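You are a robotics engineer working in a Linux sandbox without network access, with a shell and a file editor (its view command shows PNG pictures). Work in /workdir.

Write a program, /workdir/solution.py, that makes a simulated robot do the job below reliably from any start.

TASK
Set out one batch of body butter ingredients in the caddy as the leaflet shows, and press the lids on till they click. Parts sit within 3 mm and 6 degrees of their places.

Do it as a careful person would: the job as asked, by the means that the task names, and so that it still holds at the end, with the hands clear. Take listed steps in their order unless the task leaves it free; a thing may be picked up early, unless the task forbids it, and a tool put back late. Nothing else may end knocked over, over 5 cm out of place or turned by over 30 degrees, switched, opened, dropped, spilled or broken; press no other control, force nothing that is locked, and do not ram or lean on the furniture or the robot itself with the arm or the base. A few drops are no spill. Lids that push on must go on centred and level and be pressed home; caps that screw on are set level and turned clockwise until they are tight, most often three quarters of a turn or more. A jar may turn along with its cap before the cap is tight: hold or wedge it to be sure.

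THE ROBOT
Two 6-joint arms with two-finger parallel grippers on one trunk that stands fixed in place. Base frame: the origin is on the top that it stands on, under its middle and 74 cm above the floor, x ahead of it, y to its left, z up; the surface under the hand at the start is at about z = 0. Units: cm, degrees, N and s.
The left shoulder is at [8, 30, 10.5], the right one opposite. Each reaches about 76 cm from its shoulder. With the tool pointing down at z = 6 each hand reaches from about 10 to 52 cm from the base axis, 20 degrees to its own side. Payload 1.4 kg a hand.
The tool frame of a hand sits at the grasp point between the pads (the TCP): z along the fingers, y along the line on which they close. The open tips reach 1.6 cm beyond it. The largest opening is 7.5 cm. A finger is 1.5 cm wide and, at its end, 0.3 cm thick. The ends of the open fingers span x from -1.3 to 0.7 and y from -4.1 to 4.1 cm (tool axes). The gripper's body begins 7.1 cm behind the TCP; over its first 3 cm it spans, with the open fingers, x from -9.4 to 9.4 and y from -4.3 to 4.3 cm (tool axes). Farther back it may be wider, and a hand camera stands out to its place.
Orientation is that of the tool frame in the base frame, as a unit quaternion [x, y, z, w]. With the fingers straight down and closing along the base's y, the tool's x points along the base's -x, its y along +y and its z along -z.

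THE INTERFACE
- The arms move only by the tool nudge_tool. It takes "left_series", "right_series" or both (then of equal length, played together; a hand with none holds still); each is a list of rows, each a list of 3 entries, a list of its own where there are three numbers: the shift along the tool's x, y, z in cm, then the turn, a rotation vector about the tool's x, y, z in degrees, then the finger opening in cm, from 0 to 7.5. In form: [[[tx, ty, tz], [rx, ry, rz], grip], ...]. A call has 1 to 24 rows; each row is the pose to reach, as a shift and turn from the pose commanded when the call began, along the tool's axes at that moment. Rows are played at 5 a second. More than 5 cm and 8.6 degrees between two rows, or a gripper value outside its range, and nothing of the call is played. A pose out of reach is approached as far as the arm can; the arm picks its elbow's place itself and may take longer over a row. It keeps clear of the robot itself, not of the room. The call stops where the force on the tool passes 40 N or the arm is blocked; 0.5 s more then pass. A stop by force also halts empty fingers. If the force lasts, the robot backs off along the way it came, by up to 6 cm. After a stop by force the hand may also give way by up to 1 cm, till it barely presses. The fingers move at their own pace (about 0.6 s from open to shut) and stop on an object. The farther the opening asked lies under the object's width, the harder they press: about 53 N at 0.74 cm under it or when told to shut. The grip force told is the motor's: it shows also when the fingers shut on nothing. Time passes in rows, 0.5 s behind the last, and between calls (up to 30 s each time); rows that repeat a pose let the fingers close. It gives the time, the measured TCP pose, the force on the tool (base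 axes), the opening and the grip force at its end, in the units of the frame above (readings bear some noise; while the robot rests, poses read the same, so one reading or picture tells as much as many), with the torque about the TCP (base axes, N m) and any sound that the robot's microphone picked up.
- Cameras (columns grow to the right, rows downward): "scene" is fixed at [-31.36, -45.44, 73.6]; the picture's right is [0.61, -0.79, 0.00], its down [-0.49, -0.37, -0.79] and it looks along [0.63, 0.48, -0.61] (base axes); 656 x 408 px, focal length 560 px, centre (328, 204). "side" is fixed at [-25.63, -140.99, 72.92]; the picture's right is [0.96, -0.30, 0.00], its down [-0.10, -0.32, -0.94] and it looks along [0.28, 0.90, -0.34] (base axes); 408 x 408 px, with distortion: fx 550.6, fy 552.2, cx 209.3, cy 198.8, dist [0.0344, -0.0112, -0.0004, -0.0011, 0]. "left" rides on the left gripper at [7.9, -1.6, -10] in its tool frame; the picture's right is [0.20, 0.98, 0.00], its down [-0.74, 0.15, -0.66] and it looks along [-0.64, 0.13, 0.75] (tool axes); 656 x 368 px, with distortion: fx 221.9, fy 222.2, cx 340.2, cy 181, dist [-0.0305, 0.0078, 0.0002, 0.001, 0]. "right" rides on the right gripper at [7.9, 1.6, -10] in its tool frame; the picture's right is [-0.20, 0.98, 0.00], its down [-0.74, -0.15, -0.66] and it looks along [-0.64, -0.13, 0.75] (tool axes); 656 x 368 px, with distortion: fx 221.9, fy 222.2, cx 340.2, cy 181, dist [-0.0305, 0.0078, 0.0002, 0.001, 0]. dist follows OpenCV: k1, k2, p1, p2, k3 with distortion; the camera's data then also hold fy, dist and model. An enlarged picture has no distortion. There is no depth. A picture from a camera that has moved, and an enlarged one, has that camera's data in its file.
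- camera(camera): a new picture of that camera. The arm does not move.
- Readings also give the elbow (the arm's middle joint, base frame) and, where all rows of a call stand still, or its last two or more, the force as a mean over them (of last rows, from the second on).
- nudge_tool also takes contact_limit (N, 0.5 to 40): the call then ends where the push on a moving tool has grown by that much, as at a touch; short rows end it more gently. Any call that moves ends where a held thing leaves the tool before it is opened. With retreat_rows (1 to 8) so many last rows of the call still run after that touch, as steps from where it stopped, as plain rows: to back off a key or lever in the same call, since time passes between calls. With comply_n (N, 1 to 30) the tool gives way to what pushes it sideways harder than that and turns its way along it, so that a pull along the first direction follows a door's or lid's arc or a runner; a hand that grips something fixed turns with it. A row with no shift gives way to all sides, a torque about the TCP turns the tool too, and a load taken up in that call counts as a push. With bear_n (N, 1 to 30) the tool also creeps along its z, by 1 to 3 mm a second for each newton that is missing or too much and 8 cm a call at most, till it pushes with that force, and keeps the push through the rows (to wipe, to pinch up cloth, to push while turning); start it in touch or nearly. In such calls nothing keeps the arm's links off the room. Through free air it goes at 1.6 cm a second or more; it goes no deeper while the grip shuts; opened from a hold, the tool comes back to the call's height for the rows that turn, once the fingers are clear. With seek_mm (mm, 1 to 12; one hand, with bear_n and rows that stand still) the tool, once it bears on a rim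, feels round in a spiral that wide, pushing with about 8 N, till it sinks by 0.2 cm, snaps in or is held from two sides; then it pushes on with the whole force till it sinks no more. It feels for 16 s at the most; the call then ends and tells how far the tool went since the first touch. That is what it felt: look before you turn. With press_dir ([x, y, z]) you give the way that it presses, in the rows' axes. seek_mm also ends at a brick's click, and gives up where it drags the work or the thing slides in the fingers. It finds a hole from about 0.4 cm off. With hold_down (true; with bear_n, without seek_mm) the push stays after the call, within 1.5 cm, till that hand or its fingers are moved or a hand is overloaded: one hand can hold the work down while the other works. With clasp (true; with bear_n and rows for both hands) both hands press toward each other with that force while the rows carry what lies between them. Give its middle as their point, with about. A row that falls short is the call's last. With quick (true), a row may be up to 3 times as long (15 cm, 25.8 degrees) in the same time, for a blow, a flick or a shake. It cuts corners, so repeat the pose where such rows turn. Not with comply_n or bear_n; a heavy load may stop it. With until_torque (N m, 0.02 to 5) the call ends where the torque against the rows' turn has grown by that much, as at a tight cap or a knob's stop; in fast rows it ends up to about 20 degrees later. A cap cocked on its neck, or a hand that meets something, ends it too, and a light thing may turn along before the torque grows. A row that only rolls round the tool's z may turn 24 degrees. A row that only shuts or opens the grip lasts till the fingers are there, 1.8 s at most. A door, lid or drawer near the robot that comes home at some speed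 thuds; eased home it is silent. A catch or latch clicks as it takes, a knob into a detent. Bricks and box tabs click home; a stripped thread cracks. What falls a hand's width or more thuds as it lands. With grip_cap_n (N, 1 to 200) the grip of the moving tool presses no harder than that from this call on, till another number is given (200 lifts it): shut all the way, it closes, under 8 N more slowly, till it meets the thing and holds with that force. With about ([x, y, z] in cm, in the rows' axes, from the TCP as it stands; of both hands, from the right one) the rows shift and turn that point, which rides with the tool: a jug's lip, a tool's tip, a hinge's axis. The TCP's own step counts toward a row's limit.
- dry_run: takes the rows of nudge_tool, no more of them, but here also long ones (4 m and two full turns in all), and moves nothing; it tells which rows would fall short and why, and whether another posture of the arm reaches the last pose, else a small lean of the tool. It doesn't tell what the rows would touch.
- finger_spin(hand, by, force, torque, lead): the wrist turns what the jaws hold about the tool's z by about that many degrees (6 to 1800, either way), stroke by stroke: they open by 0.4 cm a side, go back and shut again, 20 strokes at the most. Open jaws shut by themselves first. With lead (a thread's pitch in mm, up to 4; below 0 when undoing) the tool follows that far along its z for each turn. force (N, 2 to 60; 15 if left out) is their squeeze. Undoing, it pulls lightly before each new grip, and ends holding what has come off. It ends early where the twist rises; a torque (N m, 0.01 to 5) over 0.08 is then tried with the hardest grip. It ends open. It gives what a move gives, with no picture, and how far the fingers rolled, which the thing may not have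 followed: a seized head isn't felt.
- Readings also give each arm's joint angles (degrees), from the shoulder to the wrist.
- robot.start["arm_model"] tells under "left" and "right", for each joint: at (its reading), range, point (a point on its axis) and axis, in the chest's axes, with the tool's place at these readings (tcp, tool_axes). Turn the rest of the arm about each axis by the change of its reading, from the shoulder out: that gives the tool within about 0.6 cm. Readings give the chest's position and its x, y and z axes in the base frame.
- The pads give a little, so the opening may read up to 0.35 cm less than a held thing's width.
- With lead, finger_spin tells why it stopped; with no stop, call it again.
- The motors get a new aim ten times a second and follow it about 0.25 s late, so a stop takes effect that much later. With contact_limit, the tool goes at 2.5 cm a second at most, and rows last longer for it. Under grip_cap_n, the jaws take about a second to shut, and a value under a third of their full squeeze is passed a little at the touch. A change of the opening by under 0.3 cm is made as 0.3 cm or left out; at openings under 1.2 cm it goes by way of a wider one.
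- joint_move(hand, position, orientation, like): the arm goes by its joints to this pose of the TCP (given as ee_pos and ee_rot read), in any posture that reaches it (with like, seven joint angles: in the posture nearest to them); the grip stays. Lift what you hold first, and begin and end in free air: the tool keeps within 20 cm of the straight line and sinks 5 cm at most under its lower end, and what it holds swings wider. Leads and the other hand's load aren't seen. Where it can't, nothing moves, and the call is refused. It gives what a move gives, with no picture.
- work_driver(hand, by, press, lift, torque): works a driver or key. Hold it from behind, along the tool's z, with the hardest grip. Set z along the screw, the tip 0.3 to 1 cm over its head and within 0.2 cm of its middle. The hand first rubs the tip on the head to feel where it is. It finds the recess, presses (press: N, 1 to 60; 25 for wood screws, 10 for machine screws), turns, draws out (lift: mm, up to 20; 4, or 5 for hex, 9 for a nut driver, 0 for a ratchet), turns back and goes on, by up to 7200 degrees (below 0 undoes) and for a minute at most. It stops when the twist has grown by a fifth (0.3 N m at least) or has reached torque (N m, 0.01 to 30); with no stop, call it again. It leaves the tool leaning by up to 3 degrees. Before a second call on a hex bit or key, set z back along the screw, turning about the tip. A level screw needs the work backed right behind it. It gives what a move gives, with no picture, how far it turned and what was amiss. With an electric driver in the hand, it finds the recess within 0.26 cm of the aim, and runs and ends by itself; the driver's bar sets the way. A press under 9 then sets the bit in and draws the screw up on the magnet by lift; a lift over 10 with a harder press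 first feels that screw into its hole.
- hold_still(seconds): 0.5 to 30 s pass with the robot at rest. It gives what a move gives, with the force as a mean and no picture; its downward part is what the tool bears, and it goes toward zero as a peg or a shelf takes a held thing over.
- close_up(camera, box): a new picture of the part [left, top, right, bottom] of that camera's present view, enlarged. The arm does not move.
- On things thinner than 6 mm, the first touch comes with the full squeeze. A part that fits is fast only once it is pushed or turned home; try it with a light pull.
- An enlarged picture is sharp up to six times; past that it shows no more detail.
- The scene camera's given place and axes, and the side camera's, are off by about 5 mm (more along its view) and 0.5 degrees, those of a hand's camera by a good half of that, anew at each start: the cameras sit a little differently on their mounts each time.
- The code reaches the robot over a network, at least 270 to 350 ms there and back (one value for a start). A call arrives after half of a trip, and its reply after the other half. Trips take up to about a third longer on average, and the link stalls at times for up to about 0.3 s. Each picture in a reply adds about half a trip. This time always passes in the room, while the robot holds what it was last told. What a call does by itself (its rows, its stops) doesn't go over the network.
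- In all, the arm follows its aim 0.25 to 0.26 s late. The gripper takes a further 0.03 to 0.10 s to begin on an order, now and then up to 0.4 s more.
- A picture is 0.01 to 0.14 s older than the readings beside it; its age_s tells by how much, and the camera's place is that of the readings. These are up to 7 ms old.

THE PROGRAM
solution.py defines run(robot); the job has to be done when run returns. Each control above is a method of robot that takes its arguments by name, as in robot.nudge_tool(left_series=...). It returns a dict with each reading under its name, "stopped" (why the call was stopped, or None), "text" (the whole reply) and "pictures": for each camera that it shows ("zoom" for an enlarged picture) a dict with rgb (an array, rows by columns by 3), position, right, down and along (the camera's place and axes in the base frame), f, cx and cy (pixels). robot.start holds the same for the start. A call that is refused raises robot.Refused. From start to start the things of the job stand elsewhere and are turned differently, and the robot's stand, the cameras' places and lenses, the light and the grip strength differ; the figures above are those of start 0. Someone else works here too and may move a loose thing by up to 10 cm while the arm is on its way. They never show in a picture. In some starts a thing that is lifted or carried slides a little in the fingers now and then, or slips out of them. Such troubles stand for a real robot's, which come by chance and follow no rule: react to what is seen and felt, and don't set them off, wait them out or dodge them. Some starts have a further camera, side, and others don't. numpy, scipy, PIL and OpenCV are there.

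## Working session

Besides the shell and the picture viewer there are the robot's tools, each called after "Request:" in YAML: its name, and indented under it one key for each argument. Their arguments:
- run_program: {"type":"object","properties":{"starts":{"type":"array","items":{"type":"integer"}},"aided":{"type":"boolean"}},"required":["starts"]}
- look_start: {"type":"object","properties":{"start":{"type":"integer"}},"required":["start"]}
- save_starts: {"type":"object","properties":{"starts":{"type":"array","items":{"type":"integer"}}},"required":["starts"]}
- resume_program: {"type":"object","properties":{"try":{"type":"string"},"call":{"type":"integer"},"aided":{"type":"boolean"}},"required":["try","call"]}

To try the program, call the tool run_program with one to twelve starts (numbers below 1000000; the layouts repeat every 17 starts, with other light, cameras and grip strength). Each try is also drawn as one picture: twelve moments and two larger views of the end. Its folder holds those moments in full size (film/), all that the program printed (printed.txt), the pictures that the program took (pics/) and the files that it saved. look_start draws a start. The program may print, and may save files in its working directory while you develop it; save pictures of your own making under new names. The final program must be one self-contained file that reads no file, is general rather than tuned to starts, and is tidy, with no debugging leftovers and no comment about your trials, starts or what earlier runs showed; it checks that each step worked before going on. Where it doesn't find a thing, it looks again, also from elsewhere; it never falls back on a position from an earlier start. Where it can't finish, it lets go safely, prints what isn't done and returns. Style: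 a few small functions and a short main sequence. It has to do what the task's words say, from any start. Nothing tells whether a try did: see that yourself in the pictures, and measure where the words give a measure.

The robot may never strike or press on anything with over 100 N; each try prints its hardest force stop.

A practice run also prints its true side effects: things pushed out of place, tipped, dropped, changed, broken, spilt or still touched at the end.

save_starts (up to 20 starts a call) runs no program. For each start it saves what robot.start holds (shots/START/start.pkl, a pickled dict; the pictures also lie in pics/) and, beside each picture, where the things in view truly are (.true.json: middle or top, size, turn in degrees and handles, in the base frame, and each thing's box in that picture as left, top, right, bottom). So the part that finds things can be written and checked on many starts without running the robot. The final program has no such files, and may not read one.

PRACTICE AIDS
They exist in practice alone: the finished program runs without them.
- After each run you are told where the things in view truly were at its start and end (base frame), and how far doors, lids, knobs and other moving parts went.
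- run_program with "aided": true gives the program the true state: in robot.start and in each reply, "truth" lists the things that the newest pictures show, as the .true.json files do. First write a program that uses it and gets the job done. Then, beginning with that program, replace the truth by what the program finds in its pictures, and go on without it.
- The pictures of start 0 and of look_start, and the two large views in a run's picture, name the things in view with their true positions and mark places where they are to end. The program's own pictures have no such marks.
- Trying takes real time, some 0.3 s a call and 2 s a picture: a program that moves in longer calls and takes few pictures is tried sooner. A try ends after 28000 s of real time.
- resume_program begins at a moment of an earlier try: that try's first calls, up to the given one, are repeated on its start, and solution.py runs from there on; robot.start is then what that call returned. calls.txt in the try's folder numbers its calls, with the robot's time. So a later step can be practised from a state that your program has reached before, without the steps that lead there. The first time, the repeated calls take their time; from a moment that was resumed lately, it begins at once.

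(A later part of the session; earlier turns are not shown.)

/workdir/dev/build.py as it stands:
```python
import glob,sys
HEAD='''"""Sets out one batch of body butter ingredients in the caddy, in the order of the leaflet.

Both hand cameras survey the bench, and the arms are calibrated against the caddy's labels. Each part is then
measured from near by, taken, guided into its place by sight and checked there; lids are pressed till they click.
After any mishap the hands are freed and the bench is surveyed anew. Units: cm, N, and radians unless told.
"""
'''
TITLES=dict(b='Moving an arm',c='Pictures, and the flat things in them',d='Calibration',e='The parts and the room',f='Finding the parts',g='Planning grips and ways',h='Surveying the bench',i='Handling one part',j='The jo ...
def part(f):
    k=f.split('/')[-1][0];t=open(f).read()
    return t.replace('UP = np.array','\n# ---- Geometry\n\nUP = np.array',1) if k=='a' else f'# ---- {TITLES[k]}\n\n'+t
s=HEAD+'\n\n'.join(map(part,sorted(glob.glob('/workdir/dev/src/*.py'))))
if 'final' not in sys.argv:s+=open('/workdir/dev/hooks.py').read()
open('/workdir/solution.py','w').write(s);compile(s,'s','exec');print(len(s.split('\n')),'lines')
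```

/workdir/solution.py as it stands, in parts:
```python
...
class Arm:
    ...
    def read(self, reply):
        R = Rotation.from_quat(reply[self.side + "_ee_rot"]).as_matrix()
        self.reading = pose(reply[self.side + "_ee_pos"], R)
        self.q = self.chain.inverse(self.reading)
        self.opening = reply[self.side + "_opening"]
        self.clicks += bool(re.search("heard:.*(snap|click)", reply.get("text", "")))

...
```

```bash
cd /workdir/dev; cp hooks_base.py hooks.py; python build.py final; cat src/i_skills.py src/j_main.py
```

```text
1355 lines
def travel(room, arm, q):
    """Goes up and across till the hand is high over its pose at q."""
    space = Space(room, arm, max(arm.grip, arm.opening), load=arm.load)
    check(arm.follow(way_over(space, q)[1]), "the arm was stopped on its way")


def parked(arm):
    return np.abs(arm.q - mirrored(arm, PARKED)).max() < 0.05


def park(room, arm):
    if not parked(arm):
        travel(room, arm, mirrored(arm, PARKED))


def go_to_look(room, arm, tool):
    """Goes to where the hand points at the tool pose from a safe height."""
    check(tool is not None, "there is no room for the hand")
    park(room, room.other(arm))
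    travel(room, arm, arm.inverse(tool @ pose([0, 0, -8])))


def approach(room, arm, tool, height):
    """Comes down from above till the hand is so high over the tool pose."""
    check(tool is not None, "there is no room for the hand")
    travel(room, arm, arm.inverse(above(tool, height)))
    check(lower(arm, above(tool, height), 2) < 1, "something is in the way")


def lower(arm, tool, pace=0.5, force=10):
    """Goes gently to the tool pose, once more where friction held it back; gives by how much it fell short."""
    arm.line(tool, pace, contact_limit=force)
    if distance(arm.tool, tool) > pace / 5 + 0.3:
        arm.line(tool, pace, contact_limit=force)
    return distance(arm.tool, tool)


def rise(arm):
    """Goes straight up, once more where the joints were wound up by a push."""
    tool = above(arm.tool, RISE)
    return arm.line(tool) or arm.line(tool)


def let_go(arm, shape):
    arm.fingers(2 * shape.radius + 1.0)
    arm.load = None
    check(rise(arm), "the hand was stopped as it rose")


def sight(arm, part, spread, trust=0.0, sunk=False):
    """The part as an enlarged view shows it near where it is expected. The foot of a sunk one does not count."""
    view = arm.look(part.middle, np.hypot(part.shape.radius, part.shape.height / 2) + 0.5 + 1.5 * spread[0])
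    score, T = locate(view, part.shape._replace(rings=part.shape.rings[:-1]) if sunk else part.shape, part.T, spread, trust)
    odd, kind = kind_of([view], part.shape, T)
    hidden = part.shape is VIAL and odd > 1.5  # from above, a vial's cap can cover its glass
    return Part(part.kind if hidden else kind, T, score)


def holds(arm):
    return abs(arm.opening + 0.1 - 2 * arm.load.shape.radius) < 0.4


def see_load(arm):
    """Measures how the load sits between the pads, where it can only slide and swing."""
    check(holds(arm), f"the {arm.load.kind} is not in the hand")
    axis = arm.load.T[:3, 2]
    between = pose(arm.load.middle * [1, 0, 1], turn([0, np.arctan2(axis[0], axis[2]), 0]))
    seen = sight(arm, Part(arm.load.kind, arm.tool @ between), (0.4, 0.06, 0.4, 0.15, 0.02), trust=0.05)
    check(seen.score > 0.25, f"the {arm.load.kind} sits oddly in the hand")
    arm.load.T = np.linalg.inv(arm.tool) @ seen.T


def see_caddy(room, arm):
    """The caddy's pose as the hand's camera shows it now."""
    view = arm.look()
    for part in [part.moved(room.caddy) for part in room.seated] + ([arm.load.moved(arm.tool)] if arm.load else []):
        view.hide(part.rims())
    guesses = [room.caddy] + [room.caddy @ pose(0.8 * way) for way in RING[::3]]
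    near, *others = (fit_caddy(view, guess, (0.5, 0.015), (0.8, 0.5, 0.3, 0.15, 0.1)) for guess in guesses)
    caddy, share, seen = max(near, *others, key=lambda found: found[1] + 0.05 * (found is near))
    if share < 0.65:
        caddy = find_caddy(view, room.caddy)
    check(caddy is not None and seen > 0.08, "the caddy is not where it was")
    room.caddy = levelled(caddy)
    return caddy


def see_seated(room, arm, part, spread):
    """The part as it is seen in the caddy, in the caddy's axes."""
    caddy = see_caddy(room, arm)
    seen = sight(arm, part.moved(caddy), spread, trust=0.1 * (part.shape is not POT), sunk=True)
    check(seen.score > 0.25, f"the {part.kind} is not in its place")
    return Part(part.kind, np.linalg.inv(caddy) @ seen.T, seen.score)


def inspect(room, arm, part, held):
    """Measures a loose part from near by; gives the tool pose that takes it, or None if there is none after all."""
    tool = take_stance(room, arm, held, part).tool
    arm.grip = 2 * part.shape.radius + 1.6
    go_to_look(room, arm, tool)
    seen = sight(arm, part, (0.6, 0.6, 0.4, 0.2, 0.2))
    check(seen.score > 0.35 and seen.kind == part.kind, f"the {part.kind} is not where it was")
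    part.T = room.grounded(seen).T
    return take_stance(room, arm, held, part, tool).tool


def pick(room, arm, part, tool):
    height = 2.5 + 2 * (part.shape is VIAL) * part.T[2, 2]
    approach(room, arm, tool, height)
    seen = sight(arm, part, (0.4, 0.4, 0.4, 0.1, 0.1))
    check(seen.score > 0.35, f"the {part.kind} is not where it was")
    tool = pose(seen.middle - part.middle) @ tool
    arm.settle(above(tool, height), 0.15)
    check(lower(arm, tool) < 0.6, f"the fingers do not get round the {part.kind}")
    arm.fingers(0, grip_cap_n=part.shape.squeeze)
    arm.load = Part(part.kind, np.linalg.inv(arm.tool) @ seen.T)
    room.loose.remove(part)
    check(holds(arm) and rise(arm), f"the {part.kind} did not come along")
    see_load(arm)


def set_aside(room, arm, spots):
    """Puts the load down on the first of the spots that the hand can get at."""
    stances = ((spot, spot_stance(room, arm, arm.load.T, spot).tool) for spot in spots)
    spot, tool = next(((spot, tool) for spot, tool in stances if tool is not None), (None, None))
    approach(room, arm, tool, 1.5)
    lower(arm, above(tool, -0.6), force=6)
    let_go(arm, spot.shape)
    room.loose.append(room.settled(spot))


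def aim(room, arm, goal):
    """By sight: the pose of the goal, that of the load in its axes, and the tool pose that has the load seated."""
    place = see_caddy(room, arm) @ goal.T
    see_load(arm)
    tool = np.linalg.inv(place) @ arm.tool
    load = tool @ arm.load.T
    return place, load, place @ np.linalg.inv(standing(load[:3, 3], load[:3, 2])) @ tool


def insert(room, arm, goal):
    """Brings the load level over its place and lowers it in; False where it catches on the rim."""
    for _ in range(4):
        place, load, tool = aim(room, arm, goal)
        arm.settle(pose((mouth(goal) + 0.5) * place[:3, 2]) @ tool, 0.06)
        if np.hypot(*load[:2, 3]) < 0.25 and angle(load[:3, 2], UP) < 4:
            arm.line(pose(-0.2 * UP) @ tool, 0.3, contact_limit=10)
            return arm.tool[2, 3] - tool[2, 3] < 0.35
    raise Trouble(f"the {goal.kind} does not come over its place")


def centre(room, arm, goal):
    """Brings a disc into the middle of the pot's mouth, with the fingertips clear of the rim; False if it does not get there."""
    for allowed in (0, 0.07, 0.09, 0.11, 0.13, 0.16, 0.2):
        place, load, tool = aim(room, arm, goal)
        tips = carry(np.linalg.inv(place) @ tool, hand_pieces(arm.opening)[:2, 0].reshape(-1, 3))[:, 2].min()
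        height = max(drop(goal), RIM + 0.4 - goal.middle[2] - tips)
        if np.hypot(*load[:2, 3]) < allowed and abs(load[2, 3] - height) < 0.25 and angle(load[:3, 2], UP) < 5:
            return True
        arm.settle(pose(height * place[:3, 2]) @ tool, 0.06)
    return False


def seat(room, arm, goal, held):
    """Carries the load, which was meant to be held so, to the goal and leaves it there."""
    tool, room.unsure = seat_stance(room, arm, held, goal).tool, goal
    for _ in range(5):
        tool = seat_stance(room, arm, arm.load.T, goal, like=tool).tool
        go_to_look(room, arm, tool)
        if goal.shape in (DISC, LID):
            pot = room.under(goal)[0]
            seen = see_seated(room, arm, pot, (0.15, 0.15, 0.08, 0.01, 0.01))
            goal.middle[:2] += (seen.middle - goal.middle)[:2] * (1 if goal.shape is LID else 0.5)
        else:
            see_caddy(room, arm)
        see_load(arm)
        approach(room, arm, seat_stance(room, arm, arm.load.T, goal, like=tool).tool, mouth(goal) - drop(goal) + 1.0)
        if (centre if goal.shape is DISC else insert)(room, arm, goal):
            return let_go(arm, goal.shape)
        check(rise(arm), "the hand was stopped as it rose")
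    raise Trouble(f"the {goal.kind} does not go in")


def press(room, goal):
    """Pushes on the part's middle with the shut fingers: hard on a lid, on a disc only till it lies flat. Gives the arm."""
    arm, tool = press_stance(room, goal)
    arm.grip, planned = 0, room.caddy
    park(room, room.other(arm))
    approach(room, arm, tool, 3)
    tool = see_caddy(room, arm) @ np.linalg.inv(planned) @ tool
    arm.settle(above(tool, 3), 0.15)
    lower(arm, above(tool, 0.4), force=6)
    if goal.shape is LID:
        arm.bear(30)
    else:
        rise(arm)
    arm.fingers(OPEN)
    return arm


def finish(room, arm, goal):
    """Makes sure that the part sits right and a lid has clicked. One that pressing does not help is loose again."""
    room.unsure, room.seated = goal, [part for part in room.seated if part is not goal]
    for presses in range(4):
        room.note_clicks(goal)
        seen = see_seated(room, arm, goal, (0.3, 0.3, 0.3, 0.12, 0.12))
        right = seen.score > (0.5 if goal.shape is LID else 0.33) and distance(seen.T, goal.T) < 0.55 and angle(seen.T[:3, 2], UP) < 6
        if right and (goal.shape is not LID or goal in room.clicked):
            room.unsure = None
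            return room.seated.append(goal)
        stays = goal.shape is DISC or goal in room.clicked
        if presses == 3 or not (right or stays):
            break
        arm = press(room, goal)
    check(not stays, f"the {goal.kind} does not lie flat")
    room.loose.append(seen.moved(room.caddy))


def revisit(room, goal):
    """Goes to a place in the caddy and makes sure of the part there."""
    arm, tool = press_stance(room, goal)
    arm.grip = OPEN
    go_to_look(room, arm, tool)
    finish(room, arm, goal)
def leaflet_steps():
    """The leaflet's steps in their order, each with the parts that it seats, in the caddy's axes."""
    def at(kind, u, v, z):
        return Part(kind, pose([u, v, z]))

    wells = (-8.2, 0, 8.2)
    discs = [("beeswax", -8.2, 0), ("shea butter", 0, 0), ("shea butter", 0, 1), ("coconut oil", 8.2, 0), ("coconut oil", 8.2, 1)]
    return [[at("pot", u, 3.6, 0.6) for u in wells], *([at(kind, u, 3.6, layer * DISC.height - 0.1)] for kind, u, layer in discs),
            [at("lid", u, 3.6, 2.3) for u in wells], [at("lavender", -9.5, -4.2, 2.2), at("tea tree", 9.5, -4.2, 2.2)]]


def move_one(room, goals):
    """Brings a part to one of the goals, or to a spot from which it can get there."""
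    plan = next_plan(room, goals)
    check(plan.arm, f"no {goals[0].kind} is in reach")
    room.failures.append(plan)
    if (tool := inspect(room, plan.arm, plan.part, plan.held)) is None:
        return
    pick(room, plan.arm, plan.part, tool)
    if plan.goal:
        seat(room, plan.arm, plan.goal, plan.held)
        finish(room, plan.arm, plan.goal)
    else:
        set_aside(room, plan.arm, chain([plan.spot], free_spots(room, plan.spot)))
    room.failures.pop()


def clear_hands(room):
    """Puts down what the hands still hold and parks them."""
    for arm in (arm for arm in room.arms if not parked(arm)):
        with suppress(Trouble):
            if arm.load and holds(arm):
                set_aside(room, arm, free_spots(room, arm.load.moved(arm.tool)))
        with suppress(Trouble):
            if arm.load:
                let_go(arm, arm.load.shape)
            else:
                rise(arm)
        with suppress(Trouble):
            park(room, arm)


@contextmanager
def recovering(room):
    """After a mishap frees the hands and looks anew, also whether a part that went missing lies in its place."""
    try:
        yield
    except Trouble as trouble:
        print(f"Looking again, as {trouble}.")
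        clear_hands(room)
        survey_again(room)
        if room.unsure and lacks(room.unsure.kind, room.loose + room.seated):
            with suppress(Trouble):
                revisit(room, room.unsure)


def set_out(room, steps, moves):
    """Works through the steps in their order, in so many moves at most."""
    for _ in range(moves):
        goals = next(filter(None, ([goal for goal in step if goal not in room.seated] for step in steps)), None)
        if not goals:
            return
        with recovering(room):
            move_one(room, goals)


def review(room):
    """Makes sure once more of the lids and vials, which later work may have brushed."""
    for goal in [part for part in reversed(room.seated) if part.shape in (LID, VIAL)]:
        with recovering(room):
            revisit(room, goal)


def run(robot):
    steps, room = leaflet_steps(), first_survey([Arm(robot, "left"), Arm(robot, "right")])
    if room is None:
        return print("Nothing is done: the caddy was not found.")
    set_out(room, steps, 28)
    review(room)
    set_out(room, steps, 6)
    clear_hands(room)
    for arm in room.arms:
        arm.follow([READY])
    left = [goal.kind for step in steps for goal in step if goal not in room.seated]
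    print("Not in the caddy: " + ", ".join(left) if left else "The batch is set out and the lids have clicked.")
```

```bash
cd /workdir/dev; cat src/a_geom.py src/b_arm.py
```

```text
import re
from collections import namedtuple
from contextlib import contextmanager, suppress
from functools import cached_property, lru_cache
from itertools import chain, product
from operator import attrgetter

import cv2
import numpy as np
from scipy.ndimage import distance_transform_edt, gaussian_filter1d
from scipy.optimize import least_squares, linear_sum_assignment
from scipy.spatial.transform import Rotation

UP = np.array([0.0, 0.0, 1.0])
DOWN = np.diag([-1.0, 1.0, -1.0])
RING = np.array([(np.cos(a), np.sin(a), 0) for a in np.radians(np.arange(0, 360, 30))])


def unit(v):
    return v / np.maximum(np.linalg.norm(v, axis=-1, keepdims=True), 1e-9)


def turn(vector):
    return cv2.Rodrigues(np.asarray(vector, float))[0]


def turn_of(R):
    return Rotation.from_matrix(R).as_rotvec()


def yaw_of(T):
    return np.arctan2(T[1, 0], T[0, 0])


def pose(place=(0, 0, 0), R=np.eye(3)):
    T = np.eye(4)
    T[:3, :3], T[:3, 3] = R, place
    return T


def carry(T, points):
    return np.asarray(points, float) @ T[:3, :3].T + T[:3, 3]


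def standing(place, axis=UP):
    """A round thing's pose from its middle and axis."""
    normal = np.cross(UP, axis) + [1e-6, 0, 0]
    return pose(place, turn(unit(normal) * np.arctan2(np.linalg.norm(normal), axis[2])))


def angle(a, b):
    """Degrees between two unit vectors."""
    return np.degrees(np.arccos(np.clip(a @ b, -1, 1)))


def distance(a, b):
    return np.linalg.norm(a[:3, 3] - b[:3, 3])


def twist(a, b):
    """Radians between two poses."""
    return np.linalg.norm(turn_of(a[:3, :3].T @ b[:3, :3]))


def above(tool, rise):
    """The tool so far out in the direction nearest to straight up that runs along the pads."""
    return pose(rise * unit(UP - tool[2, 1] * tool[:3, 1])) @ tool


def nudged(T, x):
    """T shifted by x[:3] and turned about its own origin by x[3:], in the outer axes."""
    return pose(T[:3, 3] + x[:3], turn(x[3:6]) @ T[:3, :3])


class Chain:
    """The kinematics of one arm: a turn, three parallel bends, a sideways bend and a roll."""

    def __init__(self, start, side):
        model = start["arm_model"][side]
        points = np.array(model["point"]) + start["chest position"]
        shoulder, elbow, wrist = points[[1, 3, 4]]
        tool = pose(np.add(model["tcp"], start["chest position"]), np.array(model["tool_axes"]).T)
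        cross = points[6] + np.dot(points[5] - points[6], model["axis"][6]) * np.array(model["axis"][6])
        self.base = np.r_[points[0, :2], shoulder[2]]
        self.links = np.linalg.norm([shoulder - self.base, elbow - shoulder, wrist - elbow, cross - wrist], axis=1)
        self.crook = np.arccos(unit(elbow - shoulder) @ unit(wrist - elbow)) - np.radians(model["at"][3])
        self.cross = carry(np.linalg.inv(tool), cross) * [1, 0, 1]
        self.limits = np.radians(np.array(model["range"])[[0, 1, 3, 4, 5, 6]].T)

    def forward(self, q):
        slopes = np.array([np.pi / 2, q[1], q[1] + q[2] + self.crook, q[1] + q[2] + q[3]])
        out, up = self.links @ np.sin(slopes), self.links @ np.cos(slopes)
        R = turn(q[0] * UP) @ turn([0, slopes[3] - np.pi, 0]) @ turn([q[4] - np.pi / 2, 0, 0]) @ turn(q[5] * UP) @ DOWN
        return pose(self.base + [out * np.cos(q[0]), out * np.sin(q[0]), up] - R @ self.cross, R)

    def inverse(self, T):
        x, y, up = carry(T, self.cross) - self.base
        swing = np.arctan2(y, x)
        R = turn(-swing * UP) @ T[:3, :3] @ DOWN
        pitch, side, roll = np.arctan2(R[0, 2], R[2, 2]), -np.arcsin(R[1, 2]), np.arctan2(R[1, 0], R[1, 1])
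        offset, upper, fore, last = self.links
        out, up = np.hypot(x, y) - offset + last * np.sin(pitch), up + last * np.cos(pitch)
        bend = np.arccos(np.clip((out ** 2 + up ** 2 - upper ** 2 - fore ** 2) / (2 * upper * fore), -1, 1))
        shoulder = np.arctan2(out, up) - np.arctan2(fore * np.sin(bend), upper + fore * np.cos(bend))
        elbow = bend - self.crook
        return np.array([swing, shoulder, elbow, pitch + np.pi - shoulder - elbow, side + np.pi / 2, roll])
PLAY = np.radians([0.21, 0.45, 0.48, 0.32, 0.3, 0.3])  # how far a joint trails its command
STICK = np.array([1.5, 12, 12, 6, 6, 6])  # lead taken up for each unit of motion after a reversal
OPEN = 7.5


class Trouble(Exception):
    """A step has not worked."""


def check(condition, complaint):
    if not condition:
        raise Trouble(complaint)


class Arm:
    """Moves one arm. Poses are true ones: the readings, corrected by the arm's calibration."""

    def __init__(self, robot, side):
        self.robot, self.side = robot, side
        self.chain = Chain(robot.start, side)
        self.offsets, self.shift, self.gain = np.zeros(6), np.zeros(3), np.ones(3)
        self.lag, self.grip, self.load, self.clicks = np.zeros(6), OPEN, None, 0
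        self.read(robot.start)
        self.lens = lens = robot.start["pictures"][side]
        axes = Rotation.from_matrix(np.array([lens["right"], lens["down"], lens["along"]]).T).as_matrix()
        self.camera = np.linalg.inv(self.reading) @ pose(lens["position"], axes)

    def read(self, reply):
        R = Rotation.from_quat(reply[self.side + "_ee_rot"]).as_matrix()
        self.reading = pose(reply[self.side + "_ee_pos"], R)
        self.q = self.chain.inverse(self.reading)
        self.opening = reply[self.side + "_opening"]
        self.clicks += bool(re.search("heard:.*(snap|click)", reply.get("text", "")))

    def forward(self, q):
        return pose(self.shift) @ self.chain.forward(q + self.offsets)

    def inverse(self, T):
        return self.chain.inverse(pose(-self.shift) @ T) - self.offsets

    @property
    def tool(self):
        return self.forward(self.q)

    def nudge(self, steps, **options):
        """One call through these poses in the tool's axes; False if it was stopped."""
        rows = [[step[:3, 3].tolist(), np.degrees(turn_of(step[:3, :3])).tolist(), float(self.grip)] for step in steps]
        try:
            reply = self.robot.nudge_tool(**{self.side + "_series": rows}, **options)
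        except self.robot.Refused:
            return False
        self.read(reply)
        return not reply["stopped"]

    def play(self, joints, **options):
        """One call through these joint readings, each joint led by its play; False if it did not get there."""
        origin = np.linalg.inv(self.chain.forward(self.q + self.lag))
        steps, lag, last = [], self.lag, self.q
        for q in joints:
            lag, last = np.clip(lag + STICK * (q - last), -PLAY, PLAY), q
            steps.append(origin @ self.chain.forward(q + lag))
        went_on = self.nudge(steps, **options)
        self.lag = np.clip(lag + (last - self.q) * (np.abs(lag) < PLAY), -PLAY, PLAY) * went_on
        return went_on and distance(self.chain.forward(last), self.reading) < 2.5

    def follow(self, corners, pace=3.5, **options):
        """Goes through these joint readings at so many cm a row."""
        way = np.vstack([np.linspace(a, b, 12) for a, b in zip([self.q, *corners], corners)])
        poses = [self.chain.forward(q) for q in way]
        rows = np.cumsum([0] + [max(distance(a, b) / pace, twist(a, b) / 0.095) + 1e-6 for a, b in zip(poses, poses[1:])])
        at = np.linspace(0, rows[-1], int(rows[-1]) + 2)[1:]
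        joints = np.array([np.interp(at, rows, column) for column in way.T]).T
        return all(self.play([*part, part[-1]], **options) for part in np.array_split(joints, len(joints) // 23 + 1))

    def line(self, tool, pace=2.0, **options):
        """Goes straight to the tool pose."""
        now = self.tool
        change = np.r_[tool[:3, 3] - now[:3, 3], turn_of(tool[:3, :3] @ now[:3, :3].T)]
        return self.follow([self.inverse(nudged(now, share * change)) for share in (0.25, 0.5, 0.75, 1)], pace, **options)

    def settle(self, tool, within):
        """Comes that near the tool pose with the joints' play taken up, so that it can go straight down from there."""
        q = self.inverse(tool)
        back = np.copysign(0.011, q - self.inverse(above(tool, -1)))
        self.follow([q + back], 1)
        for _ in range(4):
            self.play([q + share * back for share in (1, 1, 0.5, 0, 0)])
            if distance(self.tool, tool) < within:
                break

    def fingers(self, opening, **options):
        self.grip = opening
        self.nudge([pose()] * 2, **options)

    def bear(self, force):
        """Pushes along the fingers with that force for a few seconds, and draws back till the soft joints have let off."""
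        height = self.tool[2, 3]
        self.nudge([pose()] * 16, bear_n=force)
        for _ in range(5):
            self.nudge([pose(-back * UP) for back in (0.7, 1.4, 2, 2)])
            if self.tool[2, 3] > height + 1:
                break

    def snap(self, box=(0, 0, 656, 368)):
        return self.robot.close_up(camera=self.side, box=[int(b) for b in box])["pictures"]["zoom"], self.q, self.opening

    def view(self, picture, q, opening):
        view = View(picture, self.forward(q) @ self.camera, self.gain)
        for piece in hand_pieces(opening):
            view.hide(carry(self.forward(q), piece))
        return view

    def look(self, point=None, radius=4.0):
        """The whole view, or an enlarged one of that much around a point."""
        if point is None:
            return self.view(*self.snap())
        whole = View(self.lens, self.tool @ self.camera)
        half = np.clip(radius * whole.scale(point) * np.array([1.3, 1]), [40, 31], [239, 184])
        middle = np.clip(whole.project(point), half, [656, 368] - half)
        return self.view(*self.snap(np.r_[middle - half, middle + half]))
```

```bash
cd /workdir/dev; python - <<'E'
import ast,re
s=open('/workdir/solution.py').read()
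t=ast.parse(s)
names=set()
for n in ast.walk(t):
    if isinstance(n,(ast.FunctionDef,ast.ClassDef)): names.add(n.name)
for n in t.body:
    if isinstance(n,ast.Assign):
        for x in ast.walk(n.targets[0]):
            if isinstance(x,ast.Name): names.add(x.id)
    if isinstance(n,(ast.Import,ast.ImportFrom)):
        for a in n.names: names.add(a.asname or a.name)
print([n for n in names if len(re.findall(r'\b'+re.escape(n)+r'\b',s))<2])
print(re.findall(r'.*(?:truth|open\(|pickle|log\().*',s))
E
cp /workdir/solution.py old/solution_025.py; cp -r src old/src_025; md5sum /workdir/solution.py
```

```text
['run']
['    gap, sheen = np.log((seen + 5) / usual), 25 / np.array(usual)']
544639da7aecdc549912d0fb53b0833f  /workdir/solution.py
```

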